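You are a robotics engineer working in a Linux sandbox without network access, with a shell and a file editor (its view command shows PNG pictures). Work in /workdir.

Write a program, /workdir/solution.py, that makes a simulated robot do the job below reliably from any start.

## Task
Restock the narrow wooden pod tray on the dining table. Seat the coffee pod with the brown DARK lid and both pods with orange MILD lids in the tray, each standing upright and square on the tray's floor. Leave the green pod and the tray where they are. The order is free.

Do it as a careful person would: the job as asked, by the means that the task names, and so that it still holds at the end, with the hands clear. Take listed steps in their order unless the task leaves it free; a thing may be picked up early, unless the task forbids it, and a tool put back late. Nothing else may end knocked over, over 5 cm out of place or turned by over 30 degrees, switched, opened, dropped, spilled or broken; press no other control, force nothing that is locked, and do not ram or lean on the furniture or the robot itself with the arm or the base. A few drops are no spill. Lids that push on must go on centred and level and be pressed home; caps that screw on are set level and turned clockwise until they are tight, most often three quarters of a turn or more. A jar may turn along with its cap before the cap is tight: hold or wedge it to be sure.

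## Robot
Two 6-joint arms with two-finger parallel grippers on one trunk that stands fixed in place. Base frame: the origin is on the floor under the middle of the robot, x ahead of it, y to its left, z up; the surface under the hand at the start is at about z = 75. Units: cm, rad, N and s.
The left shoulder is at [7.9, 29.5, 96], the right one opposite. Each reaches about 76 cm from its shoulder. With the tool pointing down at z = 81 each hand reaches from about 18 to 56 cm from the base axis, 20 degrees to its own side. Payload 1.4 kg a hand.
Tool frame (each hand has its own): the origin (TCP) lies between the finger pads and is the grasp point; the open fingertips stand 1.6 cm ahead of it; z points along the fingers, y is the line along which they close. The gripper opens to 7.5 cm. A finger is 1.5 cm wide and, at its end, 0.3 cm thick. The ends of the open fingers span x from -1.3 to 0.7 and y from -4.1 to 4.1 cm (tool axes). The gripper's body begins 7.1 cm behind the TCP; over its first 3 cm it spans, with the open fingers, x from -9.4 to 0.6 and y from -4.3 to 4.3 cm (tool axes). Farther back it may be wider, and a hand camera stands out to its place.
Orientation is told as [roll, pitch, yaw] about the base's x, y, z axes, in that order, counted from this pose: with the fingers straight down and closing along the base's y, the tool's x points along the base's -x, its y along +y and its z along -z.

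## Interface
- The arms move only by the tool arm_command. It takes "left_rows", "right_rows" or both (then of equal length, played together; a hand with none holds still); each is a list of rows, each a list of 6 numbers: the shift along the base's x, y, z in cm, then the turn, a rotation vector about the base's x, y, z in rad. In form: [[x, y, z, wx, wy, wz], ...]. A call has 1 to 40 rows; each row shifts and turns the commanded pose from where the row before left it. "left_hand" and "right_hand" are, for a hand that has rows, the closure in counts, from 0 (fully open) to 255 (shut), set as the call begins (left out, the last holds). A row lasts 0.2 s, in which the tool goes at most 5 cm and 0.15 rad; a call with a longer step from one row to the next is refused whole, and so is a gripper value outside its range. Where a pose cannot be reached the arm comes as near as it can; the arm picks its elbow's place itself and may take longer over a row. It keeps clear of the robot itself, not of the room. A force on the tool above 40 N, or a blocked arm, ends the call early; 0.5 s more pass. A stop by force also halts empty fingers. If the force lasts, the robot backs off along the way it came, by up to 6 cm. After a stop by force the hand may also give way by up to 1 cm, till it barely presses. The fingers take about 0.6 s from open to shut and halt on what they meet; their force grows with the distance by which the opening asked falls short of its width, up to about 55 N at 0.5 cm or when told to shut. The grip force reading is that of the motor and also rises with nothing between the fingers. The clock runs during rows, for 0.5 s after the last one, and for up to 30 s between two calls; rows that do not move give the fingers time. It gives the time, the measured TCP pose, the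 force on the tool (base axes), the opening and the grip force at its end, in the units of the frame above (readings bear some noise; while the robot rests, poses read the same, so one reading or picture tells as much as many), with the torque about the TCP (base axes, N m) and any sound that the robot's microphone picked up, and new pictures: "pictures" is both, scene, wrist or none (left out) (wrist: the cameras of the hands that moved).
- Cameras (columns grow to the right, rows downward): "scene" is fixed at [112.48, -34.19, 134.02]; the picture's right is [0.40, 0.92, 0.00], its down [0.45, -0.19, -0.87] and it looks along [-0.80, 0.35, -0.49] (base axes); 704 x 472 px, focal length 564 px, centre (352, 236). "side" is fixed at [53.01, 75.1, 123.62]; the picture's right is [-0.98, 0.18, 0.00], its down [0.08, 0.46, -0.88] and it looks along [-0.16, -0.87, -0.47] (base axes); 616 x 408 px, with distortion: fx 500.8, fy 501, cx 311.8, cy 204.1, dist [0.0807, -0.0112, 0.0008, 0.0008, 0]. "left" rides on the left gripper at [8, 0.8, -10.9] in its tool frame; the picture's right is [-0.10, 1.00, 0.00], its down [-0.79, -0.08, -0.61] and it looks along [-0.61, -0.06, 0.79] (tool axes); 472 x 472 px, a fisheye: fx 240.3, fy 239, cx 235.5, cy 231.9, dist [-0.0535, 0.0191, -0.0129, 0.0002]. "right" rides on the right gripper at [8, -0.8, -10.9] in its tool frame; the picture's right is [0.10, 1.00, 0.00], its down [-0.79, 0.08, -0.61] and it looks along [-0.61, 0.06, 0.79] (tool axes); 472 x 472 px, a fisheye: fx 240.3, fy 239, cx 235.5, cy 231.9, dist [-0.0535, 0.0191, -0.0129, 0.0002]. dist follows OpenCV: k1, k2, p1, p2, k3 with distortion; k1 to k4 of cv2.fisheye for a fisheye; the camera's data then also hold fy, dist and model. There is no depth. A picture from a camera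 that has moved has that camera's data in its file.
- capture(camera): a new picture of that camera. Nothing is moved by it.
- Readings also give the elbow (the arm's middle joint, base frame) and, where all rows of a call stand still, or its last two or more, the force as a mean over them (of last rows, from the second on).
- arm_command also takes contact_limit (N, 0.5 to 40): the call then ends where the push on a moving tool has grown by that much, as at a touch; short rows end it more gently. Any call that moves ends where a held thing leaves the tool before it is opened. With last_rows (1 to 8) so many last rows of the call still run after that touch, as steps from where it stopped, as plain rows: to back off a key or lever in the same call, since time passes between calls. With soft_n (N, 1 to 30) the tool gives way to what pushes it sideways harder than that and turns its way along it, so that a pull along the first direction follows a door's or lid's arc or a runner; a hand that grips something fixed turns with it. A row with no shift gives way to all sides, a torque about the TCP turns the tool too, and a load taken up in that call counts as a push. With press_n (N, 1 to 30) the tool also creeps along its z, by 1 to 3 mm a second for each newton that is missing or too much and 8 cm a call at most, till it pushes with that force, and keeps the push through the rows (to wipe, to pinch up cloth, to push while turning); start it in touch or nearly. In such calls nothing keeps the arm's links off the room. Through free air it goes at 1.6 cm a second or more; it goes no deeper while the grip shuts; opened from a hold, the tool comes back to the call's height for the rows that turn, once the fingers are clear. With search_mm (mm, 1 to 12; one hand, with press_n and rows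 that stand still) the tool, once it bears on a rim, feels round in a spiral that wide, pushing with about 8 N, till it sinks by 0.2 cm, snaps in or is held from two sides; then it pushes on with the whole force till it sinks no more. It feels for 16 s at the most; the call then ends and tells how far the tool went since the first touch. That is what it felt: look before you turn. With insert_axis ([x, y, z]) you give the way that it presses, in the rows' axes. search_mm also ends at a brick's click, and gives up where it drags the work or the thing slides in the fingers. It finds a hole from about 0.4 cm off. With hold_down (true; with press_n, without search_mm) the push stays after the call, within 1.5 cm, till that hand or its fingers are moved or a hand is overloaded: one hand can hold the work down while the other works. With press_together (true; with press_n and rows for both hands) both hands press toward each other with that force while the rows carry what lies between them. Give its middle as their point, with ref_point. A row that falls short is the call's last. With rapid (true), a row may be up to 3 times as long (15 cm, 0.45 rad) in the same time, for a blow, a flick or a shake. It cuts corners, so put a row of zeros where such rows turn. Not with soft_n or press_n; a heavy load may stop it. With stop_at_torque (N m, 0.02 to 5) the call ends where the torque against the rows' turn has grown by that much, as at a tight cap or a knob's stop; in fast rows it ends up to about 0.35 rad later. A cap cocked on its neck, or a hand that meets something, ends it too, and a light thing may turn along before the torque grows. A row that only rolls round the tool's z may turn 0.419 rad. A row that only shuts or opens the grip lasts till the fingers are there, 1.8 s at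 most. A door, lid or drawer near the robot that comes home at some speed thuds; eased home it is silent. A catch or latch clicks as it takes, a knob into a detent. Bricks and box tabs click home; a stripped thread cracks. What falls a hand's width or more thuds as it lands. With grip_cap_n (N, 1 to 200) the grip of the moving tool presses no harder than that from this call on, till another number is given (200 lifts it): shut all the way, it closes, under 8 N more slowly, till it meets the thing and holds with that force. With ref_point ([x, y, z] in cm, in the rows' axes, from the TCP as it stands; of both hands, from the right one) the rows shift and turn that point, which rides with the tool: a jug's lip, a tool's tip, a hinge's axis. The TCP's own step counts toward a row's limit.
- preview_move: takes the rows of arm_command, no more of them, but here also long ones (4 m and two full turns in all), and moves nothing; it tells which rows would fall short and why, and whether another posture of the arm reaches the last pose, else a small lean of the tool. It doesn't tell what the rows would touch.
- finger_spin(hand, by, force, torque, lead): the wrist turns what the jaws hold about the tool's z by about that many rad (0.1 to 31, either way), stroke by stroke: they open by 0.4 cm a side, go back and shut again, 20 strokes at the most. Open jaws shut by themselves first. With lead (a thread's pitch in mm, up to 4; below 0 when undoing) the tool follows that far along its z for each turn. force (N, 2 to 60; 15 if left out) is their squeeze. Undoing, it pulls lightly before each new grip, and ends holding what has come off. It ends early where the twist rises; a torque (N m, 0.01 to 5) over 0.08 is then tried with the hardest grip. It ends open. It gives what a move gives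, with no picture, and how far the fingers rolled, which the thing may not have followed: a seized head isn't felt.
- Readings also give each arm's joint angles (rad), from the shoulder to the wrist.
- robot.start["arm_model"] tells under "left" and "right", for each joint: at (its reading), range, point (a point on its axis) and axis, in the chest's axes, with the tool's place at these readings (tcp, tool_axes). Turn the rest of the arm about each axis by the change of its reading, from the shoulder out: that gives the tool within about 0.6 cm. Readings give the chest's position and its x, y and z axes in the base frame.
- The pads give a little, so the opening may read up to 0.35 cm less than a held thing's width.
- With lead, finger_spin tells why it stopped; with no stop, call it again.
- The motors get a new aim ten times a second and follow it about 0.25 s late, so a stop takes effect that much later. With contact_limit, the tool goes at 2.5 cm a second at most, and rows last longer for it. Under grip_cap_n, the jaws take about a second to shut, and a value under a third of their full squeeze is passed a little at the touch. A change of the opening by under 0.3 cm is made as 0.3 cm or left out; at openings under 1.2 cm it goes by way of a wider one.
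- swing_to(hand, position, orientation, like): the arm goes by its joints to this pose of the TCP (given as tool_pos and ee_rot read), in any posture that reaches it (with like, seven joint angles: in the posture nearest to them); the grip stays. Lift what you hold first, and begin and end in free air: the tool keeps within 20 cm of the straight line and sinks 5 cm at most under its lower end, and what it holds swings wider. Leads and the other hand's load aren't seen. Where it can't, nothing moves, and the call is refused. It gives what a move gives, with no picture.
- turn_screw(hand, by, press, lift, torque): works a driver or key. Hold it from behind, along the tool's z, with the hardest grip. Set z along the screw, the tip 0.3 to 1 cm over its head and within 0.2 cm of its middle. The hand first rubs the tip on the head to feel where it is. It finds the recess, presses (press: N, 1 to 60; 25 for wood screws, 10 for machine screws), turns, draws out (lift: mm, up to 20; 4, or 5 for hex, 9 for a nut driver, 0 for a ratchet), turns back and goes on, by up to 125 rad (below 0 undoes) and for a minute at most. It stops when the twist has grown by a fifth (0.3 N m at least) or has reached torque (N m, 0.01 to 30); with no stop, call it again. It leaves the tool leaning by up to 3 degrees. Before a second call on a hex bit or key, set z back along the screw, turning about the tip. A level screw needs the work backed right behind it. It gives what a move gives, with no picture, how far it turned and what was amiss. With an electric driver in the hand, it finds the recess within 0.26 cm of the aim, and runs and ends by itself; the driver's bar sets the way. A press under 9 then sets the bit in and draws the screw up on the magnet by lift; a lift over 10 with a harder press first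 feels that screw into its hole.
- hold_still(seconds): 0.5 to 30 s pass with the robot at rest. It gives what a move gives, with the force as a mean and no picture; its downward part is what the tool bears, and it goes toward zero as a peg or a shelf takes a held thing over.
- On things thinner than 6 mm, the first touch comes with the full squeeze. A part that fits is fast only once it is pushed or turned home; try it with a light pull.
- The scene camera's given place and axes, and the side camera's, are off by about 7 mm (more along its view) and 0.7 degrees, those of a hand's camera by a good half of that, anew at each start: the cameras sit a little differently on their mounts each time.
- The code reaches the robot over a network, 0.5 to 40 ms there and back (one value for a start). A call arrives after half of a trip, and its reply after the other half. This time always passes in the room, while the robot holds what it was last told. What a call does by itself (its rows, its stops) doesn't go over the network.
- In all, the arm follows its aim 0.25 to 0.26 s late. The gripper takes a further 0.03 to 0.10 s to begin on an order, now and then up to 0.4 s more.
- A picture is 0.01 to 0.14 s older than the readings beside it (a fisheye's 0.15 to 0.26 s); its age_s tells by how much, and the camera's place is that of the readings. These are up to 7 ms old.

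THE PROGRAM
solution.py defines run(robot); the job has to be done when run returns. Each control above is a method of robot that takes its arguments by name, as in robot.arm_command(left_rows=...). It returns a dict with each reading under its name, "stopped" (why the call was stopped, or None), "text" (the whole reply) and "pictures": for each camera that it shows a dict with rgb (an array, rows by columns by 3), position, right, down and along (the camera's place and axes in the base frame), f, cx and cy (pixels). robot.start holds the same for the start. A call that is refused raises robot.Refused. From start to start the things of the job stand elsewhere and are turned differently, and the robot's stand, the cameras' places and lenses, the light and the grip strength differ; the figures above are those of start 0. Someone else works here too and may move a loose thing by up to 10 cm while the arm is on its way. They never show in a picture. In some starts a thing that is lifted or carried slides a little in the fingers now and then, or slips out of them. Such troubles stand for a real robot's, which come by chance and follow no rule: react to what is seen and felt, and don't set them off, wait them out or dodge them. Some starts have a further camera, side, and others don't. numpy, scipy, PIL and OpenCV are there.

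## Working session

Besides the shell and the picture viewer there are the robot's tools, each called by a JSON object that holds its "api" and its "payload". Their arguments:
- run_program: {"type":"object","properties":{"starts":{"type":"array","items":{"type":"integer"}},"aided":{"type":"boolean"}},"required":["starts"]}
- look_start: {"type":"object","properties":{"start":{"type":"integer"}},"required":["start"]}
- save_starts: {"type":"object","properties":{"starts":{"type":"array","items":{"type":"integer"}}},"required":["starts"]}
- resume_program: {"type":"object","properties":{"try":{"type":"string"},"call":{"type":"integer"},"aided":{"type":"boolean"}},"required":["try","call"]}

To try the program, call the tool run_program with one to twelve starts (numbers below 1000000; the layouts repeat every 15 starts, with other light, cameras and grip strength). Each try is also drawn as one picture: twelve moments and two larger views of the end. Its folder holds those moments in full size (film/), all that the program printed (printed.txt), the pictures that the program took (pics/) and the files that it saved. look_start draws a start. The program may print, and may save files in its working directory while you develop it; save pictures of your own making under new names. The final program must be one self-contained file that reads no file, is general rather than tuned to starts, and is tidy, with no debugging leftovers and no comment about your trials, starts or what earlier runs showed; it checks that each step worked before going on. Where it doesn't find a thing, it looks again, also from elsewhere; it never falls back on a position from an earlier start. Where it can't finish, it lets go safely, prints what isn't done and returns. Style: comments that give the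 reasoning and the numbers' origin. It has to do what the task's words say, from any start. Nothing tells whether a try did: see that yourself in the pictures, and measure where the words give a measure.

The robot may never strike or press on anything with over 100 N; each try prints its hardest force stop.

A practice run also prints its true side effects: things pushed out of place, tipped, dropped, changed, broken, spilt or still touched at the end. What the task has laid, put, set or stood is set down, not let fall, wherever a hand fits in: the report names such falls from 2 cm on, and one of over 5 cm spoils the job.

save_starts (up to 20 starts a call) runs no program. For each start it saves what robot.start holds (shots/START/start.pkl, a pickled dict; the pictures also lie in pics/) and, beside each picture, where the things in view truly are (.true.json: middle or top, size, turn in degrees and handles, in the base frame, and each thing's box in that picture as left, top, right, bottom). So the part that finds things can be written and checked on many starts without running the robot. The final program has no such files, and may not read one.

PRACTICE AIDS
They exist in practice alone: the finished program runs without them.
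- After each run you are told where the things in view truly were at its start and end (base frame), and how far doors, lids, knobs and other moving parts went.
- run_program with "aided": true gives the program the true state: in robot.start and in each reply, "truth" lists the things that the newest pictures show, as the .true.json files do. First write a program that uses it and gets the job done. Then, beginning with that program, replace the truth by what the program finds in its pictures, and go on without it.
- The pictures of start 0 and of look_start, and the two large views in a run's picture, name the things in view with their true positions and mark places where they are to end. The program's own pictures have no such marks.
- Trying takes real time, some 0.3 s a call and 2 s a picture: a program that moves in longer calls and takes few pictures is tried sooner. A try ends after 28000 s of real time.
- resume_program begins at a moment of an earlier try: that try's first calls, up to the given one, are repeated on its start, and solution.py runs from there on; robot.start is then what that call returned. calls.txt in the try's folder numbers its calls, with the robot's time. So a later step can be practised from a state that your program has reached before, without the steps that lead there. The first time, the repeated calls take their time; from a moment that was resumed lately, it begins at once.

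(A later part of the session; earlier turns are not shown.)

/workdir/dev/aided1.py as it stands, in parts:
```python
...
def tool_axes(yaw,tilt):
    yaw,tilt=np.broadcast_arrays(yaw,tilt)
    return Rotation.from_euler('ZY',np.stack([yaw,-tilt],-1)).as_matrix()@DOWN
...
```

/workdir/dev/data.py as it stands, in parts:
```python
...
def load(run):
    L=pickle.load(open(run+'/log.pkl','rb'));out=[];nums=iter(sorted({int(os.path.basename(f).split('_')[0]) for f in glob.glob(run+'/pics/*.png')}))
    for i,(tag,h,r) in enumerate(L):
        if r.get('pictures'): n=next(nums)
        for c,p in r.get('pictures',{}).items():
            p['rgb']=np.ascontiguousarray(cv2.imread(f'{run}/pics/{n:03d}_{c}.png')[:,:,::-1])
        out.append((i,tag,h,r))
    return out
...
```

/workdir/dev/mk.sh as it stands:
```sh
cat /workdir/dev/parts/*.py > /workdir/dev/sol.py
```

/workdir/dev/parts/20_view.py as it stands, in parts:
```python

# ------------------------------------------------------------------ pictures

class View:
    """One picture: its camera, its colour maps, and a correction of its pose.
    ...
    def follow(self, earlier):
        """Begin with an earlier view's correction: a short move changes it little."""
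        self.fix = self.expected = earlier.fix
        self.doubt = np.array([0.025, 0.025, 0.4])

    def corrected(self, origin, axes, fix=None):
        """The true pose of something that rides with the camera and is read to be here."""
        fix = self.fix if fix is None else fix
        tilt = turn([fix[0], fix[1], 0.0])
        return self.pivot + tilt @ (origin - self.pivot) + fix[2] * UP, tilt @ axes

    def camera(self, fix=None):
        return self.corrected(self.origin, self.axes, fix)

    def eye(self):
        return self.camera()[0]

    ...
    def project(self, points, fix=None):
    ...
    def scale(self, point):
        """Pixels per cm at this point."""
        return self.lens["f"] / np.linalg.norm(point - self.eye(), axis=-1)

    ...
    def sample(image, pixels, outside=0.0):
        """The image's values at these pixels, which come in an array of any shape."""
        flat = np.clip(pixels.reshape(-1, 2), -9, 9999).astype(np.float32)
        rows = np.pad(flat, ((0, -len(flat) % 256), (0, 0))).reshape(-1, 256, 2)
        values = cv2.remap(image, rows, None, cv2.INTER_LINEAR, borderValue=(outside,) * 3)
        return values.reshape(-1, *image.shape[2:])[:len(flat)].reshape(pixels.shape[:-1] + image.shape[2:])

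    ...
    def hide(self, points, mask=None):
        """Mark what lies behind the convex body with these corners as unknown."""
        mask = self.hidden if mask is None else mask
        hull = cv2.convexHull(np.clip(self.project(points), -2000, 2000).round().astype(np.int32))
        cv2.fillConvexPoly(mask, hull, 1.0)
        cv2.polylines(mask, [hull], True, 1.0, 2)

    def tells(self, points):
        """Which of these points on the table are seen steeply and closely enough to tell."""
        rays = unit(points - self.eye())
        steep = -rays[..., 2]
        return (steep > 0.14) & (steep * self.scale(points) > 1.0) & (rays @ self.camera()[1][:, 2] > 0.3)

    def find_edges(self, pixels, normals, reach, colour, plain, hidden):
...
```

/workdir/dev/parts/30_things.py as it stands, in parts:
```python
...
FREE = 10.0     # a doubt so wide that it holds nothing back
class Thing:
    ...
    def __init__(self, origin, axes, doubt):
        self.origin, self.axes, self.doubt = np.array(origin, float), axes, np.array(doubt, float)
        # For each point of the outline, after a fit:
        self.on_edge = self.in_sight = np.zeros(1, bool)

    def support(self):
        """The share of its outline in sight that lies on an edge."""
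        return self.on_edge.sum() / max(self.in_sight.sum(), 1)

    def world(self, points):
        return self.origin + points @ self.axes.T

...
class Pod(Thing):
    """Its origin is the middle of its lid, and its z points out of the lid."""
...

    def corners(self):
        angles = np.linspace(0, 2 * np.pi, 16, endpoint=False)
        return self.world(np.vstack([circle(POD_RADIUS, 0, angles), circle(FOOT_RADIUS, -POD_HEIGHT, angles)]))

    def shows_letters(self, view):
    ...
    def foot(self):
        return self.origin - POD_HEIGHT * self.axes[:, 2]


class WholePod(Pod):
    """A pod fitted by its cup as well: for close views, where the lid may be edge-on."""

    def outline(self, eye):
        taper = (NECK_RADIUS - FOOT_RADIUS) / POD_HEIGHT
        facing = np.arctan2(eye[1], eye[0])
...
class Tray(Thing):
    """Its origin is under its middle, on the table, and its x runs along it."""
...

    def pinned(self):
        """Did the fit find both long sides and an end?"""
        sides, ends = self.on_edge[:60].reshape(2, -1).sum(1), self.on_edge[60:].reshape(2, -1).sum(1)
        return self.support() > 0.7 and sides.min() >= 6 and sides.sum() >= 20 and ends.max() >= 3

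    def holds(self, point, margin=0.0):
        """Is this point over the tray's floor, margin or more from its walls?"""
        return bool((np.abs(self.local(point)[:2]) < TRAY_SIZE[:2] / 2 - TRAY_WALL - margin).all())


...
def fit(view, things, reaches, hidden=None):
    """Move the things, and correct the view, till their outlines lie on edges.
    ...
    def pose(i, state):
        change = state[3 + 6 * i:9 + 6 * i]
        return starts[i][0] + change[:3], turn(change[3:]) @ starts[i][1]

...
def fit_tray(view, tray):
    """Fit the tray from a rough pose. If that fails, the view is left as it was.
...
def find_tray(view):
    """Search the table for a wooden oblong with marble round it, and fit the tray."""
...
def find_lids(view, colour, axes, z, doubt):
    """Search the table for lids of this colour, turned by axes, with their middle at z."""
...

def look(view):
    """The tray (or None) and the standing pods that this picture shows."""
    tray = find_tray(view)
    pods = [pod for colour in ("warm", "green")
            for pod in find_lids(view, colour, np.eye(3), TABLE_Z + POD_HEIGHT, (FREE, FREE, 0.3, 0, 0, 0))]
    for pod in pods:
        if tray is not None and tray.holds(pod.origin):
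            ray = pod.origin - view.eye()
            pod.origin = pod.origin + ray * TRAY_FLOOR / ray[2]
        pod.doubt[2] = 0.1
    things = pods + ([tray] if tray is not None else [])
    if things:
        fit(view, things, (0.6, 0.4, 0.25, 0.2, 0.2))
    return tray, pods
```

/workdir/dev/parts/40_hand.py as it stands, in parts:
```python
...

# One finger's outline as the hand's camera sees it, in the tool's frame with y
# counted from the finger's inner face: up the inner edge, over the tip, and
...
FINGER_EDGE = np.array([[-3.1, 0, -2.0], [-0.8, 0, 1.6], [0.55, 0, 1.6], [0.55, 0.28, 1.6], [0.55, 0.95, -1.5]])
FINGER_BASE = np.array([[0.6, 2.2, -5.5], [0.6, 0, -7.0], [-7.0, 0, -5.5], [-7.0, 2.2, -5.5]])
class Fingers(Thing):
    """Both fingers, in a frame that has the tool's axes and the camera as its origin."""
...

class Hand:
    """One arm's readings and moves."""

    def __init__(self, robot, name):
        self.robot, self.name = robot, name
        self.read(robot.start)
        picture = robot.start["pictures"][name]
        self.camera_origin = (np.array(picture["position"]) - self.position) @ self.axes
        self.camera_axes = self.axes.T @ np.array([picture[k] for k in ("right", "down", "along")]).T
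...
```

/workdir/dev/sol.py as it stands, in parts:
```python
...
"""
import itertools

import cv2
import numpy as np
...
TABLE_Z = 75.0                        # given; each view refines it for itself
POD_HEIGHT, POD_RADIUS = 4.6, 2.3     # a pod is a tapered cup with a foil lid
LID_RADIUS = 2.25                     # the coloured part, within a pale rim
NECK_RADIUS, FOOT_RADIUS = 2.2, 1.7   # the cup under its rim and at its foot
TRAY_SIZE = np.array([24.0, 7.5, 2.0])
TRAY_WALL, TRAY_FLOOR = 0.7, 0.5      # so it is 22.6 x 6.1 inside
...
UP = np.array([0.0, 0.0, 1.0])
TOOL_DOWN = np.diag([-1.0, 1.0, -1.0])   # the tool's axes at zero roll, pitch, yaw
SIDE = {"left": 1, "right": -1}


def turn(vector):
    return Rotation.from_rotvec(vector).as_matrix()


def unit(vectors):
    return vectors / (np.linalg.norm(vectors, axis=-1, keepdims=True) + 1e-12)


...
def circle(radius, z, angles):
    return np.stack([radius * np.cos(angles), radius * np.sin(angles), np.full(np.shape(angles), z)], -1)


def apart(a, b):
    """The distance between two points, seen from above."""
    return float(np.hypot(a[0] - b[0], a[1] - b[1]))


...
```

View /workdir/dev/m0.png

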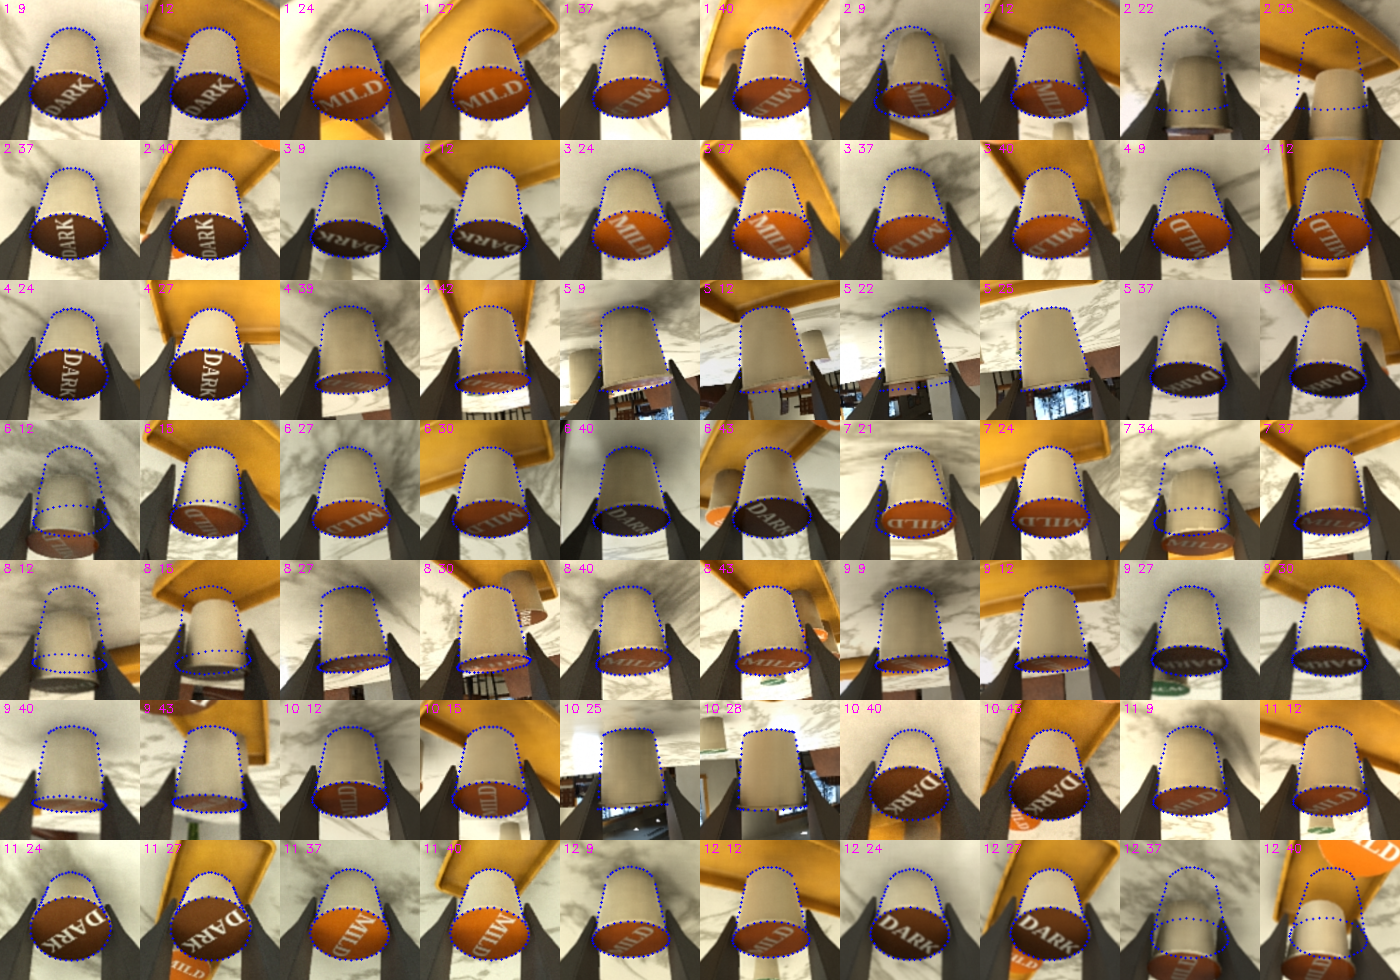

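```bash
cd /workdir; python3 - <<'EOF'
def sub(path,a,b):
    s=open(path).read();assert s.count(a)==1,(path,a,s.count(a));open(path,'w').write(s.replace(a,b))
V='dev/parts/20_view.py';T='dev/parts/30_things.py';H='dev/parts/40_hand.py';D='dev/parts/10_head.py'
sub(D,"NECK_RADIUS, FOOT_RADIUS = 2.2, 1.7   #","NECK_RADIUS, FOOT_RADIUS = 2.15, 1.7  #")
sub(D,"import itertools\n","import itertools\nfrom collections import namedtuple\n")
sub(D,'''SIDE = {"left": 1, "right": -1}
''','''SIDE = {"left": 1, "right": -1}
WANTED = {"warm": 3, "green": 1}         # DARK and MILD lids are both "warm": all three go in


class Setback(Exception):
    """A step did not work out; the job goes on from a fresh look."""
''')
sub(V,'''    def tells(self, points):
        """Which of these points on the table are seen steeply and closely enough to tell."""
        rays = unit(points - self.eye())
        steep = -rays[..., 2]
        return (steep > 0.14) & (steep * self.scale(points) > 1.0) & (rays @ self.camera()[1][:, 2] > 0.3)
''','''    def sharpness(self, points):
        """Pixels per cm of table at these points, the foreshortened way."""
        return -unit(points - self.eye())[..., 2] * self.scale(points)

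    def tells(self, points):
        """Which of these points on the table are seen steeply and closely enough to tell."""
        rays = unit(points - self.eye())
        return (rays[..., 2] < -0.14) & (self.sharpness(points) > 1.0) & (rays @ self.camera()[1][:, 2] > 0.3)
''')
sub(T,'''        # For each point of the outline, after a fit:
''','''        self.weight = 0.0       # how much its sighting counts in the map
        # For each point of the outline, after a fit:
''')
sub(T,'''    def corners(self):
        angles = np.linspace(0, 2 * np.pi, 16, endpoint=False)
        return self.world(np.vstack([circle(POD_RADIUS, 0, angles), circle(FOOT_RADIUS, -POD_HEIGHT, angles)]))
''','''    def corners(self, margin=0.0):
        angles = np.linspace(0, 2 * np.pi, 16, endpoint=False)
        return self.world(np.vstack([circle(POD_RADIUS + margin, margin, angles),
                                     circle(FOOT_RADIUS + margin, -POD_HEIGHT - margin, angles)]))
''')
sub(T,'''        return self.origin - POD_HEIGHT * self.axes[:, 2]
''','''        return self.origin - POD_HEIGHT * self.axes[:, 2]

    def middle(self):
        return self.origin - POD_HEIGHT / 2 * self.axes[:, 2]

    def lean(self):
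        return np.arccos(np.clip(self.axes[2, 2], -1, 1))
''')
sub(T,'''    def pinned(self):''','''    def yaw(self):
        return np.arctan2(self.axes[1, 0], self.axes[0, 0])

    def turned_from(self, other):
        """Its yaw less the other's; both ends of a tray are alike."""
        return (self.yaw() - other.yaw() + np.pi / 2) % np.pi - np.pi / 2

    def matches(self, other):
        """Do these agree within the errors of two cameras?"""
        return apart(self.origin, other.origin) < 4.0 and abs(self.turned_from(other)) < 0.2

    def pinned(self):''')
s=open(T).read();i=s.index('def look(view):')
open(T,'w').write(s[:i].rstrip()+'\n')
open('dev/parts/35_scene.py','w').write('''

# -------------------------------------------------------------------- the map

class Scene:
    """The tray (or None) and the pods: as one view shows them, or as a map of several."""

    def __init__(self, tray, pods, view=None):
        self.tray, self.pods, self.view = tray, pods, view

    def coloured(self, colour):
        return [pod for pod in self.pods if pod.colour == colour]

    def seated(self):
        return [pod for pod in self.coloured("warm")
                if self.tray is not None and self.tray.holds(pod.origin) and pod.lean() < 0.1]

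    def loose(self):
        return [pod for pod in self.coloured("warm") if pod not in self.seated()]

    def nearest(self, pod, within):
        """This scene's pod that stands for that one, or None."""
        near = [other for other in self.coloured(pod.colour) if apart(other.middle(), pod.middle()) < within]
        return min(near, key=lambda other: apart(other.middle(), pod.middle()), default=None)

    def rules_out(self, pod, origin):
        """Has this view a better sight of that place than the pod had, and no such lid there?"""
        view = self.view
        if view is None or not view.tells(origin) or view.sharpness(origin) ** 2 < pod.weight:
            return False
        angles = np.linspace(0, 2 * np.pi, 24, endpoint=False)
        pixels = view.project(origin + np.vstack([circle(radius, 0, angles) for radius in (0.7, 1.5, 2.3)]))
        return (view.sample(view.hidden, pixels, 1.0).mean() < 0.1
                and view.sample(view.maps[pod.colour], pixels).mean() < 0.05)


def look(view, known=None):
    """What one picture shows. known is the map so far, if there is one."""
    def standing():
        return [pod for colour in WANTED
                for pod in find_lids(view, colour, np.eye(3), TABLE_Z + POD_HEIGHT, (FREE, FREE, 0.3, 0, 0, 0))]

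    # A pod before the tray's wall would pass for its end, so pods are blanked out first.
    pods, hidden = standing(), view.hidden.copy()
    for pod in pods + (known.pods if known is not None else []):
        view.hide(pod.corners(0.2))
    tray = None
    if known is not None and known.tray is not None:
        tray = fit_tray(view, Tray(*known.tray.origin[:2], known.tray.yaw()))
    tray = tray or find_tray(view)
    view.hidden = hidden
    if tray is not None:
        pods = standing()       # again, now that the tray has levelled the view
    for pod in pods:
        if tray is not None and tray.holds(pod.origin):
            ray = pod.origin - view.eye()
            pod.origin = pod.origin + ray * TRAY_FLOOR / ray[2]
        pod.doubt[2] = 0.1
    things = pods + ([tray] if tray is not None else [])
    if things:
        fit(view, things, (0.6, 0.4, 0.25, 0.2, 0.2))
    for thing in things:
        thing.weight = view.sharpness(thing.origin) ** 2
    return Scene(tray, pods, view)


def merge(scenes, wanted):
    """One map from several scenes, with at most the wanted number of pods of each colour.

    Each camera is off by a centimetre or two as a whole, so the scenes are first
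    laid over one another by their trays.
    """
    trays = [scene.tray for scene in scenes if scene.tray is not None]
    tray, frames = None, {}
    if trays:
        best = max(trays, key=lambda a: sum(b.weight for b in trays if a.matches(b)))
        group = [other for other in trays if best.matches(other)]
        poses = [(*other.origin[:2], best.yaw() + other.turned_from(best)) for other in group]
        tray = Tray(*np.average(poses, axis=0, weights=[other.weight for other in group]))
        tray.weight = best.weight
        frames = {other: Tray(*pose) for other, pose in zip(group, poses)}

    def laid_over(scene, point, back=False):
        if scene.tray not in frames:
            return point
        source, target = (tray, frames[scene.tray]) if back else (frames[scene.tray], tray)
        return target.world(source.local(point))

    sightings = [(pod, laid_over(scene, pod.origin)) for scene in scenes for pod in scene.pods]
    groups = []
    for pod, origin in sorted(sightings, key=lambda sighting: -sighting[0].weight):
        # Two pods cannot be nearer than their width, so nearer sightings are of one pod.
        group = next((g for g in groups if apart(g[0][1], origin) < 1.7 * POD_RADIUS), None)
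        if group is None:
            groups.append([(pod, origin)])
        elif group[0][0].colour == pod.colour:
            group.append((pod, origin))
    pods = []
    for group in sorted(groups, key=lambda g: -sum(pod.weight for pod, _ in g)):
        best = group[0][0]
        pod = Pod(np.average([origin for _, origin in group], axis=0, weights=[p.weight for p, _ in group]),
                  best.colour, best.axes)
        pod.weight = best.weight
        if not any(scene.rules_out(pod, laid_over(scene, pod.origin, back=True)) for scene in scenes):
            pods.append(pod)
    return Scene(tray, [pod for colour, count in wanted.items()
                        for pod in [pod for pod in pods if pod.colour == colour][:count]])
''')
s=open(H).read();i=s.index('class Hand:')
open(H,'w').write(s[:i]+'''def tool_axes(yaw, tilt):
    """The tool heads along yaw, with its fingers leaning ahead by tilt and its jaws level."""
    return Rotation.from_euler("ZY", np.stack([yaw, np.negative(tilt)], -1)).as_matrix() @ TOOL_DOWN


def heading(yaw):
    return circle(1.0, 0.0, yaw)


class Hand:
    """One arm's readings and moves, and the pod that it holds.

    Rows shift the commanded pose, which the tool trails by up to a centimetre.
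    Each move is counted from the measured pose, so the next one takes up what
    the last one left.
    """

    def __init__(self, robot, name):
        self.robot, self.name = robot, name
        self.read(robot.start)
        picture = robot.start["pictures"][name]
        self.camera_origin = (np.array(picture["position"]) - self.position) @ self.axes
        self.camera_axes = self.axes.T @ np.array([picture[k] for k in ("right", "down", "along")]).T
        self.calibrated = self.parked = False
        self.calibrate(picture)
        self.load = None        # the held pod, in the tool's frame

    def read(self, reply):
        self.picture = reply["pictures"].get(self.name)
        self.position = np.array(reply[self.name + "_tool_pos"], float)
        self.axes = Rotation.from_euler("xyz", reply[self.name + "_ee_rot"]).as_matrix() @ TOOL_DOWN
        self.width = reply[self.name + "_gripper_width"]
        self.yaw = np.arctan2(-self.axes[0, 1], self.axes[1, 1])
        self.tilt = np.arctan2(self.axes[:, 2] @ heading(self.yaw), -self.axes[2, 2])

    def finger_corners(self):
        corners = np.vstack([FINGER_EDGE, FINGER_BASE]) + [0, self.width / 2, 0]
        return [self.position + (corners * [1, s, 1]) @ self.axes.T for s in (1, -1)]

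    def calibrate(self, picture):
        """Find where the camera truly sits on the hand, from how it sees the fingers."""
        view = View(picture, self)
        view.doubt = np.zeros(3)
        fingers = Fingers(self)
        fit(view, [fingers], (1.2, 0.8, 0.5, 0.3, 0.15, 0.15), np.zeros_like(view.hidden))
        if fingers.support() > 0.7:
            self.camera_origin = self.camera_origin + fingers.local(view.origin)
            self.camera_axes = fingers.axes.T @ view.axes
            self.calibrated = True

    def view(self):
        """A new picture from this hand's camera."""
        picture = self.robot.capture(camera=self.name)["pictures"][self.name]
        if not self.calibrated and self.load is None:
            self.calibrate(picture)
        return View(picture, self)

    def command(self, rows, **options):
        # A last still row lets the tool settle before the next picture.
        rows = [[float(value) for value in row] for row in rows] + [[0.0] * 6]
        reply = self.robot.arm_command(**{self.name + "_rows": rows}, **options)
        self.read(reply)
        self.parked = False
        if reply["stopped"]:
            raise Setback(f"the {self.name} arm was stopped ({reply['stopped']})")

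    def go(self, position, yaw, tilt, step):
        """Move straight there, step cm a row. The yaw runs the way that the wrist's range allows."""
        shift = position - self.position
        count = int(max(np.linalg.norm(shift) / step, np.hypot(yaw - self.yaw, tilt - self.tilt) / 0.11)) + 1
        count = min(count, 38)
        axes = tool_axes(np.linspace(self.yaw, yaw, count + 1), np.linspace(self.tilt, tilt, count + 1))
        turns = Rotation.from_matrix(axes[1:] @ axes[:-1].transpose(0, 2, 1)).as_rotvec()
        # The jaws' own small slant is taken out along the way.
        turns += np.clip(Rotation.from_matrix(axes[0] @ self.axes.T).as_rotvec() / count, -0.04, 0.04)
        self.command([(*shift / count, *row) for row in turns])

    def lift(self, by, step=2.0):
        count = int(abs(by) / step) + 1
        self.command([(0, 0, by / count, 0, 0, 0)] * count)

    def rise(self):
        """Go straight up till the hand, and what it holds, clear every pod."""
        for _ in range(2):
            if self.position[2] < CLEAR_Z - 1.0:
                self.lift(CLEAR_Z - self.position[2] + 1.5)     # friction keeps back about that much

    def set_opening(self, width):
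        self.command([(0,) * 6] * 2, **{self.name + "_hand": round(255 * (1 - width / OPEN_WIDTH))},
                     grip_cap_n=GRIP_FORCE)

    def visit(self, x, y, z, yaw, tilt):
        """Go to a pose that is given for the left hand, or to its mirror image."""
        self.rise()
        side = SIDE[self.name]
        self.go(np.array([x, y * side, z]), yaw * side, tilt, 4.0)

    def park(self):
        if not self.parked:
            self.visit(*PARK)
            self.parked = True

    def grips_pod(self):
        """The rim is 4.6 cm wide, and the pads give up to 0.35 cm."""
        return 3.7 < self.width < 5.0

    def held_pod(self, view):
        """Where this view shows the held pod to be, which may have slid in the fingers."""
        if not self.grips_pod():
            raise Setback("the pod slipped out")
        doubt, view.doubt = view.doubt, np.zeros(3)
        position, axes = view.corrected(self.position, self.axes)
        best = None
        # It slides downward, or swings about the jaws' line.
        for drop, swing in itertools.product((0, 0.9, -0.9), (0, 0.35, -0.35)):
            pod = WholePod(position + axes @ self.load.origin - drop * UP, "warm",
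                           turn(swing * axes[:, 1]) @ axes @ self.load.axes, (0.3, 0.3, 0.5, 0.15, 0.15, 0.15))
            fit(view, [pod], (0.8, 0.5, 0.3, 0.2, 0.15), view.fingers)
            if best is None or pod.support() > best.support() + 0.05:
                best = pod
            if best.support() > 0.75:
                break
        view.doubt = doubt
        if best.support() > 0.6:
            self.load = Pod((best.origin - position) @ axes, "warm", axes.T @ best.axes)
        return self.carried(view)

    def carried(self, view):
        """The held pod, by this view's correction as it stands."""
        position, axes = view.corrected(self.position, self.axes)
        return Pod(position + axes @ self.load.origin, "warm", axes @ self.load.axes)
''')
sub(H,'''# One finger's outline as''','''OPEN_WIDTH = 7.5
RELEASE_WIDTH = 6.2     # frees the rim by 0.8 cm a side, and stays clear of the next pod
GRIP_FORCE = 10         # N: ample for a pod of some grams, and easy on its thin cup
# The lid's middle in the tool's frame. The rim then bears on the middle of the
# pads, and the fingertips stay 0.9 cm above the tray's wall.
GRIP = np.array([-0.35, 0.0, -0.6])
CLEAR_Z = 87.0          # with the TCP here, a held pod passes 3 cm above the others
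PARK = (33.0, 38.0, 98.0, -0.3, 0.2)    # x, y, z, yaw, tilt: aside, with a view of the table

# One finger's outline as''')
sub(H,'''        self.picture = reply["pictures"].get(self.name)
''','')
open('dev/parts/50_plan.py','w').write('''

# --------------------------------------------------------------- the planning

# The tool's poses that are tried for each grip and set-down. A far place is only
# reached with the fingers leaning outward; past these tilts the hand meets the table.
YAWS, TILTS = np.radians(np.arange(-150, 151, 7.5)), np.radians(np.arange(-40, 56, 5))
POSE_YAW, POSE_TILT = (grid.ravel() for grid in np.meshgrid(YAWS, TILTS))
POSES = tool_axes(POSE_YAW, POSE_TILT)
SLOTS = np.linspace(-7.8, 7.8, 11)      # along the tray; the last leaves 1.6 cm to its end
SPACING = 5.6                           # the least between two pods' middles: 1 cm of air
HOVER = 10.0                            # a grip begins this far above its place

Move = namedtuple("Move", "cost name pod goal grip put")    # grip and put are (yaw, tilt)


def joint_margin(name, position, axes):
    """How far the arm is from its limits at these poses, in rad or in tenths of the cm of stretch.

    The lengths and ranges are those of robot.start["arm_model"]: a swing about the
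    vertical, shoulder, elbow and wrist in one plane, then a lean and a roll.
    """
    wrist = position - 16.63 * axes[..., 2] - 4.4 * axes[..., 0] - [6, 30 * SIDE[name], 96]
    swing = np.arctan2(wrist[..., 1], wrist[..., 0])
    rest = turn(-swing[..., None] * UP) @ axes @ TOOL_DOWN
    pitch, roll = np.arctan2(rest[..., 0, 2], rest[..., 2, 2]), np.arctan2(rest[..., 1, 0], rest[..., 1, 1])
    lean = np.arcsin(np.clip(rest[..., 1, 2], -1, 1))
    out = np.hypot(wrist[..., 0], wrist[..., 1]) - 2 + 7.4 * np.sin(pitch)
    up = wrist[..., 2] + 7.4 * np.cos(pitch)
    span, upper, fore = np.hypot(out, up), 26.4, 25.22
    shoulder = (np.pi / 2 - np.arctan2(up, out)
                - np.arccos(np.clip((upper ** 2 + span ** 2 - fore ** 2) / (2 * upper * span), -1, 1)))
    elbow = np.pi + 0.24 - np.arccos(np.clip((upper ** 2 + fore ** 2 - span ** 2) / (2 * upper * fore), -1, 1))
    return np.min([(upper + fore - span) / 10, shoulder + 1.53, 3.05 - elbow,
                   1.53 - abs(pitch + np.pi - shoulder - elbow), 1.53 - abs(lean), 2.05 - abs(roll)], 0)


def hand_balls(width):
    """The hand at this opening as balls (x, y, z, radius) in the tool's frame."""
    balls = []
    for z in np.arange(1.6, -7.2, -0.87):       # the fingers widen and thicken toward the body
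        back = np.interp(-z, [-1.6, 1, 3, 5, 5.7], [-1.1, -2.3, -3.8, -6, -8.5])
        thick = np.interp(-z, [-1.6, 5.7], [0.35, 2.3])
        balls += [(x, s * (width / 2 + y), z, 0) for x in np.linspace(back, 0.7, int(2 + (0.7 - back) / 1.3))
                  for s in (1, -1) for y in (0, thick)]
    balls += [(x, y, z, 0) for x in (-9.4, -4.4, 0.6) for y in (-4.3, -2, 0, 2, 4.3) for z in (-7.1, -10.1)]
    balls += [(x, 0, -11.7, 1) for x in (0, 2, 4, 6)] + [(8.7, 0, -11.8, 2.3)]      # the camera on its arm
    return np.array(balls + [(-4.4, 0, -12, 3), (-8.5, 0, -16.6, 4)])               # the motor, the wrist


def box_gap(points, half):
    """How far these points are from a box round the origin; below 0 inside it."""
    beyond = np.abs(points) - half
    return np.linalg.norm(np.maximum(beyond, 0), axis=-1) + np.minimum(beyond.max(-1), 0)


def lean_cost(angle):
    """A pod that is let go leaning rocks upright, from up to 35 degrees. Half of that is allowed."""
    return np.where(np.abs(angle) < 0.3, 60 * angle ** 2, np.inf)


class Planner:
    """Chooses the order of the pods, their places, the hands and the tool's poses.

    The costs are rough weights: about 1 for a gap of 1.5 cm to something, or for
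    a pose 2 cm from the end of the arm's reach.
    """

    def __init__(self, scene):
        self.scene, self.memo = scene, {}
        self.balls = {False: hand_balls(OPEN_WIDTH), True: hand_balls(RELEASE_WIDTH)}
        self.held = {}      # pod: (hand's name, the tilt at which it is upright)

    def remembered(self, method, *arguments):
        key = (method.__name__, *arguments)
        if key not in self.memo:
            self.memo[key] = method(*arguments)
        return self.memo[key]

    def reach_costs(self, name, site):
        """For each pose at this pod: how awkward it is for the arm."""
        position = site.origin - POSES @ GRIP
        margin = np.minimum(joint_margin(name, position, POSES),
                            joint_margin(name, position + HOVER * UP, POSES) + 0.1)
        outward = np.arctan2(site.origin[1] - 30 * SIDE[name], site.origin[0] - 6)
        cost = 15 * np.maximum(0.25 - margin, 0) + 0.6 * (POSE_YAW - outward) ** 2 + 3 * (POSE_TILT - 0.2) ** 2
        return np.where(margin > 0.04, cost, np.inf)

    def gaps(self, site, putting, other):
        """For each pose at this pod: the hand's gap to another pod, or (None) to all else."""
        usable = np.isfinite(np.minimum(*(self.remembered(self.reach_costs, name, site) for name in SIDE)))
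        balls = self.balls[putting]
        points = site.origin + np.einsum("nij,kj->nki", POSES[usable], balls[:, :3] - GRIP)
        slack = np.where(balls[:, 2] < -8, 1.0, 0.0)     # far from the fingers, errors of tilt count
        if other is not None:
            local = other.local(points) + POD_HEIGHT / 2 * UP
            gap = box_gap(np.stack([np.hypot(local[..., 0], local[..., 1]), local[..., 2]], -1),
                          [POD_RADIUS, POD_HEIGHT / 2]) - slack
        else:
            # Heights are known better than places, so less gap will do above the table.
            beam = box_gap(points - [5, 0, 81.5], [10.5, 44, 4]) - 0.5     # the robot's own
            gap = np.minimum(points[..., 2] - TABLE_Z + 1, beam)
            tray = self.scene.tray
            if tray is not None:
                wall = box_gap(tray.local(points) - TRAY_SIZE[2] / 2 * UP, TRAY_SIZE / 2) - slack
                fingertips = putting & (balls[:, 2] > -3)       # GRIP keeps these above the wall
                gap = np.minimum(gap, np.where(fingertips, np.inf, wall + 0.5 * (not putting)))
        gaps = np.zeros(len(POSES))
        gaps[usable] = (gap - balls[:, 3]).min(-1)
        return gaps

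    def pose_costs(self, name, site, putting, others):
        gap = np.min([self.remembered(self.gaps, site, putting, other) for other in (None, *others)], 0)
        crowding = np.where(gap > 0, np.maximum(2.5 - gap, 0) ** 2, np.inf)
        return self.remembered(self.reach_costs, name, site) + crowding

    def grips(self, name, pod, others):
        """For each tilt at the set-down: the cost of the best grip on this pod, and its pose."""
        if pod in self.held:
            holder, upright_at = self.held[pod]
            return lean_cost(TILTS - upright_at) + (0 if holder == name else np.inf), np.zeros(len(TILTS), int)
        axis = pod.axes[:, 2]
        upright_at = POSE_TILT + np.arctan2(heading(POSE_YAW) @ axis, axis[2])
        cost = self.pose_costs(name, pod, False, others) + lean_cost(POSES[:, :, 1] @ axis)
        cost = cost[:, None] + lean_cost(upright_at[:, None] - TILTS)
        return cost.min(0), cost.argmin(0)

    def puts(self, name, goal, others):
        """For each tilt: the cost of the best set-down at this goal, and its yaw."""
        cost = self.pose_costs(name, goal, True, others).reshape(len(TILTS), -1)
        cost = cost + sum(0.5 * max(7.2 - apart(goal.origin, other.middle()), 0) ** 2 for other in others)
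        return cost.min(1), YAWS[cost.argmin(1)]

    def choices(self, name, pod, goal, others):
        def near(site):     # no part of the hand is farther than 20 cm from the TCP
            return frozenset(other for other in others if apart(other.origin, site.origin) < 20)

        return (*self.remembered(self.grips, name, pod, near(pod)),
                *self.remembered(self.puts, name, goal, near(goal)))

    def direct(self, pod, goal, others, names=SIDE):
        """The best move that takes this pod to the goal in one grip."""
        moves = []
        for name in names:
            grip_cost, grip_pose, put_cost, put_yaw = self.choices(name, pod, goal, others)
            k = np.argmin(grip_cost + put_cost)
            moves.append(Move(grip_cost[k] + put_cost[k] + 0.01 * apart(pod.origin, goal.origin), name, pod, goal,
                              (POSE_YAW[grip_pose[k]], POSE_TILT[grip_pose[k]]), (put_yaw[k], TILTS[k])))
        return min(moves, key=lambda move: move.cost)

    def relayed(self, pod, goal, others, names=SIDE):
        """A stand-in for two moves, with a halt on the table between them."""
        grip = min(self.choices(name, pod, goal, others)[0].min() for name in names)
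        put = min(self.choices(name, pod, goal, others)[2].min() for name in SIDE)
        return Move(15 + grip + put, None, pod, goal, None, None)

    def halt(self, pod, goal, others, names):
        """The best move to a free spot on the table, from which the goal (if any) is in reach."""
        best, tray = (np.inf, None), self.scene.tray
        for x, y in itertools.product((36, 43, 50), np.arange(-32, 33, 8)):
            spot = Pod([x, y, TABLE_Z + POD_HEIGHT], "warm")
            if (any(apart(spot.origin, other.middle()) < 8 for other in others)
                    or tray is not None and box_gap(tray.local(spot.origin)[:2], TRAY_SIZE[:2] / 2) < 5):
                continue
            move = self.direct(pod, spot, others, names)
            if move.cost < best[0]:
                cost = move.cost + (min(self.direct(spot, goal, others).cost, 50) if goal is not None else 0)
                best = min(best, (cost, move), key=lambda pair: pair[0])
        return best[1]

    def next_move(self, first=None, names=SIDE):
        """The first move of the best plan for all loose pods (None if there is none).

        first and names hold it to one pod and one hand.
        """
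        scene = self.scene
        loose = [pod for pod in scene.loose() if pod is not first] + ([first] if first is not None else [])
        staying = [pod for pod in scene.pods if pod not in loose]
        slots = [Pod(scene.tray.world(np.array([x, 0, TRAY_FLOOR + POD_HEIGHT])), "warm")
                 for x in (SLOTS if scene.tray is not None else ())]
        best = (np.inf, None, None)
        for order in itertools.permutations(loose):
            if first not in (None, order[0]):
                continue
            for goals in itertools.permutations(slots, len(order)):
                around = [[*staying, *order[n + 1:], *goals[:n]] for n in range(len(order))]
                if any(apart(goal.origin, other.middle()) < SPACING
                       for goal, others in zip(goals, around) for other in others):
                    continue
                moves = [min((way(pod, goal, others, names if pod is order[0] else SIDE)
                              for way in (self.direct, self.relayed)), key=lambda move: move.cost)
                         for pod, goal, others in zip(order, goals, around)]
                # A later pod that is out of reach must not hold up the others.
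                cost = moves[0].cost + sum(min(move.cost, 100) for move in moves[1:])
                if cost < best[0]:
                    best = (cost, moves[0], around[0])
        _, move, others = best
        if move is None:
            return self.halt(first, None, staying + loose[:-1], names) if first in self.held else None
        return move if move.name is not None else self.halt(move.pod, move.goal, others, names)
''')
open('dev/parts/60_job.py','w').write('''

# -------------------------------------------------------------------- the job

# Further places for a hand's camera (x, y, z, yaw, tilt; mirrored on the right).
LOOKOUTS = ((42.0, 14.0, 98.0, -0.5, 0.1), (34.0, 22.0, 98.0, 0.0, -0.1), (48.0, 36.0, 98.0, -0.9, 0.1))
# A descent halts at these heights, and goes to each only if it is no farther off
# sideways than this. Fingertips pass a rim, and a foot the tray's wall, at about
# 2 cm, with 1.4 and 1.3 cm to spare; the way down takes up the error as well.
LEVELS = ((6.0, np.inf), (3.2, 2.5), (1.4, 0.9), (0.0, 0.7))


def descend(hand, pose, way_left, tolerance):
    """Steer the hand down to a place, by way_left(), the shift still to go as seen now."""
    for halts in range(12):
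        way = way_left()
        height, off = -way[2], np.hypot(way[0], way[1])
        # Friction makes the last millimetres a matter of luck, so don't insist for ever.
        ease = 0.06 * max(halts - 5, 0)
        if abs(height) < 0.35 + ease and off < tolerance + ease:
            return
        # Go down about half of the height at a time: a stretched arm may overshoot by 2 cm.
        level = min([z for z, allowed in LEVELS if off < allowed and z > 0.45 * height - 1.2], default=LEVELS[0][0])
        hand.go(hand.position + way + level * UP, *pose, 0.5 + level / 4)
    raise Setback(f"the {hand.name} hand did not settle at its place")


def touch_down(hand):
    """Lower the held pod till the hand no longer follows, then take the push off again."""
    push = 0.0
    for _ in range(6):
        before = hand.position[2]
        hand.lift(-0.45, 0.25)
        sunk = before - hand.position[2]
        push += 0.45 - sunk
        if sunk < 0.2:
            hand.lift(min(push, 1.0))      # else the hand would sink as the fingers open
            return
    raise Setback("the pod found nothing to stand on")


class Job:
    def __init__(self, robot):
        self.robot = robot
        self.hands = {name: Hand(robot, name) for name in SIDE}
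        self.scene = Scene(None, [])

    def wanted(self):
        """How many pods of each colour there are, other than in a hand."""
        return {**WANTED, "warm": WANTED["warm"] - sum(hand.load is not None for hand in self.hands.values())}

    def survey(self):
        """Map the table anew. Where something is missing, clear the view and look from elsewhere."""
        def fixed_views():
            return [View(self.robot.capture(camera=name)["pictures"][name])
                    for name in ("scene", "side") if name in self.robot.start["pictures"]]

        def rounds():
            hands = list(self.hands.values())
            yield fixed_views() + [hand.view() for hand in hands]
            moved = [hand for hand in hands if not hand.parked]
            for hand in moved:
                hand.park()
            if moved:
                yield fixed_views() + [hand.view() for hand in moved]
            for lookout, hand in itertools.product(LOOKOUTS, hands):
                hand.visit(*lookout)
                views = fixed_views() + [hand.view()]
                hand.park()
                yield views

        scenes = []
        for count, views in enumerate(rounds()):
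            scenes += [look(view) for view in views]
            self.scene = merge(scenes, WANTED)
            # The green pod only has to be avoided, so it is not sought for long.
            if (self.scene.tray is not None and len(self.scene.coloured("warm")) == WANTED["warm"]
                    and (self.scene.coloured("green") or count >= 3)):
                return

    def refresh(self, view):
        """Bring the map up to date from one close view, and give what that view shows."""
        seen = look(view, self.scene)
        for thing in self.scene.pods + ([self.scene.tray] if self.scene.tray is not None else []):
            thing.weight = 2.0      # less than any clear sighting, more than a far or grazing one
        self.scene = merge([seen, self.scene], self.wanted())
        return seen

    def pick(self, move):
        hand = self.hands[move.name]
        for other in self.hands.values():
            if other is not hand:
                other.park()
        hand.rise()
        hand.go(move.pod.origin - tool_axes(*move.grip) @ GRIP + HOVER * UP, *move.grip, 4.0)
        view = hand.view()
        pod = self.refresh(view).nearest(move.pod, 4.5)
        mapped = pod and self.scene.nearest(pod, 3.0)
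        if mapped is None:
            raise Setback("the pod is not where it was")
        if mapped in self.scene.seated():
            return
        move = Planner(self.scene).next_move(mapped, [hand.name])
        if move is None:
            raise Setback("seen from close by, the pod cannot be taken this way")
        if np.abs(np.subtract(move.grip, (hand.yaw, hand.tilt))).max() > 0.15:
            hand.go(pod.origin - tool_axes(*move.grip) @ GRIP + HOVER * UP, *move.grip, 4.0)

        def way_left():
            nonlocal view, pod
            earlier, view = view, hand.view()
            view.follow(earlier)
            before, pod = pod, WholePod(pod.origin, "warm", pod.axes, (1.0, 1.0, 0.1, 0, 0, 0))
            fit(view, [pod], (1.5, 1.0, 0.6, 0.4, 0.25, 0.15, 0.15), view.fingers)
            if pod.support() < 0.5 or apart(pod.origin, before.origin) > 2.0:
                raise Setback("the pod has moved")
            position, axes = view.corrected(hand.position, hand.axes)
            return pod.origin - axes @ GRIP - position

        descend(hand, move.grip, way_left, 0.35)
        hand.set_opening(0.0)
        if not hand.grips_pod():
            raise Setback("the grip missed the pod")
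        position, axes = view.corrected(hand.position, hand.axes)
        hand.load = Pod((pod.origin - position) @ axes * [1, 0, 1], "warm", axes.T @ pod.axes)
        self.scene.pods.remove(mapped)
        hand.rise()

    def choose_goal(self, hand):
        """Look at the held pod and around it, and plan where it goes. Gives the view and the move."""
        view = hand.view()
        view.hide(hand.held_pod(view).corners(0.4))
        seen = self.refresh(view)
        pod, planner = hand.carried(view), Planner(self.scene)
        axis = pod.axes[:, 2]
        planner.held[pod] = (hand.name, hand.tilt + np.arctan2(axis @ heading(hand.yaw), axis[2]))
        move = planner.next_move(pod, [hand.name])
        if move is None:
            raise Setback("there is no place in reach for the held pod")
        return seen, move

    def put(self, hand):
        # The tray may have moved and the pod may have slid, so the goal is chosen
        # again until the hand stands over it with the tray in sight.
        for arrived in range(5):
            seen, move = self.choose_goal(hand)
            in_tray = self.scene.tray is not None and self.scene.tray.holds(move.goal.origin)
            hover = move.goal.origin - tool_axes(*move.put) @ hand.load.origin
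            hover[2] = CLEAR_Z + 1.0
            if apart(hover, hand.position) < 3.0 and np.abs(np.subtract(move.put, (hand.yaw, hand.tilt))).max() < 0.3:
                if seen.tray is not None or not in_tray:
                    break
                hover[2] += 2.0 * arrived       # a higher look shows more of the tray
            hand.go(hover, *move.put, 2.5)
        else:
            raise Setback("the tray is not in sight")
        view, tray = seen.view, seen.tray
        goal = move.goal.foot()
        if in_tray:
            # The place is kept in the tray's own frame, along its middle line.
            slot = np.array([(goal - self.scene.tray.origin) @ tray.axes[:, 0], 0, TRAY_FLOOR])

        def way_left():
            nonlocal view, tray, goal
            earlier, view = view, hand.view()
            view.follow(earlier)
            view.hide(hand.held_pod(view).corners(0.4))
            if in_tray:
                for other in self.scene.pods:
                    view.hide(other.corners(0.6))
                tray = Tray(*tray.origin[:2], tray.yaw(), (0.6, 0.6, 0, 0, 0, 0.03))
                fit(view, [tray], (1.2, 0.8, 0.5, 0.3, 0.25, 0.25))
                if tray.support() < 0.6 or tray.on_edge.sum() < 10:
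                    raise Setback("the tray has moved")
                goal = tray.world(slot)
            pod = hand.carried(view)
            return goal - pod.foot() + FOOT_RADIUS * np.sin(pod.lean()) * UP

        descend(hand, move.put, way_left, 0.6)
        touch_down(hand)
        way = way_left()
        if way[2] < -0.8 or np.hypot(way[0], way[1]) > 1.3:
            raise Setback("the pod is not down on the floor")
        hand.load = None
        hand.set_opening(RELEASE_WIDTH)
        hand.rise()
        hand.set_opening(OPEN_WIDTH)

    def back_off(self):
        """After a setback: empty hands open, and all go up into free air."""
        for hand in self.hands.values():
            if hand.load is not None and not hand.grips_pod():
                hand.load = None
            if hand.load is None and hand.width < RELEASE_WIDTH - 0.3:
                hand.set_opening(RELEASE_WIDTH)
            hand.rise()
            if hand.load is None and hand.width < OPEN_WIDTH - 0.3:
                hand.set_opening(OPEN_WIDTH)

    def step(self):
        """Do what is next. Gives False when there is nothing more that can be done."""
        self.back_off()
        for hand in self.hands.values():
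            if hand.load is not None:
                self.put(hand)
                return True
        self.survey()
        move = Planner(self.scene).next_move() if self.scene.loose() else None
        if move is not None:
            self.pick(move)
            return True
        # The last word is with a look from clear hands.
        busy = [hand for hand in self.hands.values() if not hand.parked]
        for hand in busy:
            hand.park()
        return bool(busy)

    def run(self):
        for hand in self.hands.values():
            hand.park()
        for _ in range(30):
            try:
                if not self.step():
                    break
            except (Setback, self.robot.Refused) as setback:
                print("Setback:", setback)
        seated = len(self.scene.seated())
        print("Done: all three pods stand in the tray." if seated == WANTED["warm"] else
              f"Not done: {seated} of the three pods were seen standing in the tray.")


def run(robot):
    Job(robot).run()
''')
open('dev/debug.py','w').write('''

# ---- development log
import pickle as _pickle, traceback as _tb
class _Recorder:
    def __init__(s,robot):
        s._r=robot;s.start=robot.start;s.Refused=robot.Refused;s.log=[('start',{},s._strip(robot.start))]
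    def _strip(s,r): return {k:({c:{a:b for a,b in v[c].items() if a!='rgb'} for c in v} if k=='pictures' else v) for k,v in r.items()}
    def __getattr__(s,n):
        def call(**kw):
            try: r=getattr(s._r,n)(**kw)
            except s.Refused as e:
                s.log.append((n,kw,{'refused':str(e)}));raise
            s.log.append((n,kw,s._strip(r)));return r
        return call
_run=run
def run(robot):
    rec=_Recorder(robot)
    try: _run(rec)
    finally: _pickle.dump(rec.log,open('log.pkl','wb'))
''')
open('dev/mk.sh','w').write('cat /workdir/dev/parts/*.py > /workdir/dev/sol.py\ncat /workdir/dev/sol.py /workdir/dev/debug.py > /workdir/dev/sol_dev.py\n')
EOF
sh dev/mk.sh; cat > dev/tplan2.py <<'EOF'
import sys,time,pickle;sys.path.insert(0,'dev')
from sol import *
import json,glob
np.set_printoptions(precision=1,suppress=True,linewidth=200)
class Rb: pass
for n in range(15):
    S=pickle.load(open(f'shots/{n}/start.pkl','rb'));rb=Rb();rb.start=S
    t0=time.time();H={h:Hand(rb,h) for h in SIDE}
    sc=merge([look(View(p,H.get(c))) for c,p in S['pictures'].items()],WANTED);t1=time.time()
    out=[]
    while sc.loose():
        m=Planner(sc).next_move()
        if not out: t2=time.time()
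        if m is None: out.append('NONE');break
        out.append(f"{m.name[0]} {m.cost:.1f} {m.pod.origin[:2]}>{sc.tray.local(m.goal.origin)[0]:.1f} {np.degrees([*m.grip,*m.put]).round()}")
        sc.pods[sc.pods.index(m.pod)]=m.goal
    print(n,len(sc.pods),f'{t1-t0:.1f}s {t2-t1:.1f}s',*out)
EOF
OMP_NUM_THREADS=1 python3 dev/tplan2.py | sed 's/  */ /g;s/\. / /g;s/\.\]/]/g'
```

```text
0 4 1.4s 1.3s r 0.2 [ 36.6 -16.7]>0.0 [22 15 38 15] l 0.9 [62.5 28.4]>-7.8 [ 0 30 -30 30] l 0.2 [41.1 21.4]>7.8 [-15 10 -38 10]
1 4 1.4s 1.7s r 0.3 [ 34.5 -28.5]>-7.8 [ 0 10 30 10] l 0.1 [34.6 16.6]>7.8 [-22 10 -30 10] l 0.3 [55.4 13.3]>0.0 [-15 20 -45 20]
2 4 1.4s 1.5s l 0.3 [45.2 8.3]>-7.8 [-30 20 -45 20] l 1.6 [61.7 7.4]>6.2 [-22 40 -38 40] r 0.6 [ 46.2 -20.2]>-1.6 [15 10 30 10]
3 4 1.4s 1.7s l 0.2 [41.9 22.6]>7.8 [-15 10 -45 10] r 0.4 [ 32.3 -24.6]>-7.8 [22 20 30 20] l 0.1 [44.2 9.1]>0.0 [-30 15 -38 15]
4 4 1.4s 1.8s l 0.2 [40.5 22 ]>7.8 [-15 10 -38 10] r 0.1 [ 42.5 -18.5]>-7.8 [15 10 30 10] l 0.9 [61.2 15.8]>0.0 [-15 30 -45 30]
5 4 1.3s 1.1s l 2.0 [64.2 14.2]>7.8 [-45 40 -38 40] l 2.4 [64.9 5.8]>-7.8 [-22 45 -53 45] r 0.5 [ 59.8 -31.2]>0.0 [ 0 25 22 25]
6 4 1.4s 0.8s r 0.6 [35.2 16 ]>-7.8 [60 25 30 25] l 0.4 [49.3 35.1]>7.8 [ 7 20 -22 20] l 1.0 [ 24.6 -15.1]>0.0 [-90 25 -60 25]
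7 4 1.3s 0.8s l 0.4 [32.9 35.3]>7.8 [ 7 20 -7 20] l 1.0 [42.3 -3 ]>-7.8 [-45 30 -22 30] l 1.0 [48.7 18.8]>0.0 [-15 30 -53 30]
8 4 1.3s 1.0s l 0.6 [60.9 21.3]>7.8 [ -7 25 -38 25] r 1.1 [ 54.3 -23.1]>-7.8 [ 7 30 22 30] l 1.5 [62.5 9.5]>0.0 [-22 35 -38 35]
9 4 1.3s 0.5s l 2.2 [48.3 14.2]>7.8 [-22 45 -22 45] r 0.9 [ 42.3 -28 ]>-7.8 [ 0 30 22 30] r 1.8 [36.2 -5.3]>0.0 [38 40 45 40]
10 4 1.4s 1.4s l 5.0 [66.7 -2.4]>7.8 [-30 55 -45 55] l 0.4 [48.3 15 ]>-7.8 [-22 20 -45 20] r 0.3 [ 37.3 -17.2]>0.0 [53 10 30 10]
11 4 1.3s 1.8s l 0.7 [56.6 7.1]>-7.8 [-22 25 -60 25] r 0.5 [ 25.7 -34 ]>0.0 [-15 0 22 0] r 0.1 [42.4 -3 ]>7.8 [38 10 22 10]
12 4 1.4s 2.0s l 0.1 [41.3 10.3]>0.0 [-30 10 -45 10] r 0.1 [ 35.3 -18.1]>-7.8 [22 10 38 10] l 0.4 [55.9 21.2]>7.8 [ -7 20 -22 20]
13 4 1.3s 1.6s l 0.1 [29.9 12.7]>-7.8 [-38 10 -45 10] r 0.2 [ 34.9 -18.6]>0.0 [22 10 38 10] l 0.4 [44.2 21.8]>7.8 [-15 20 -30 20]
14 4 1.3s 0.8s l 0.6 [39.1 18.5]>0.0 [-22 25 -30 25] r 0.3 [ 46.9 -28.9]>-7.8 [ 0 10 38 10] l 1.2 [55.8 21.5]>7.8 [-7 35 -7 35]
```

```bash
cd /workdir; cp dev/sol_dev.py solution.py
```

```text
(no output)
```

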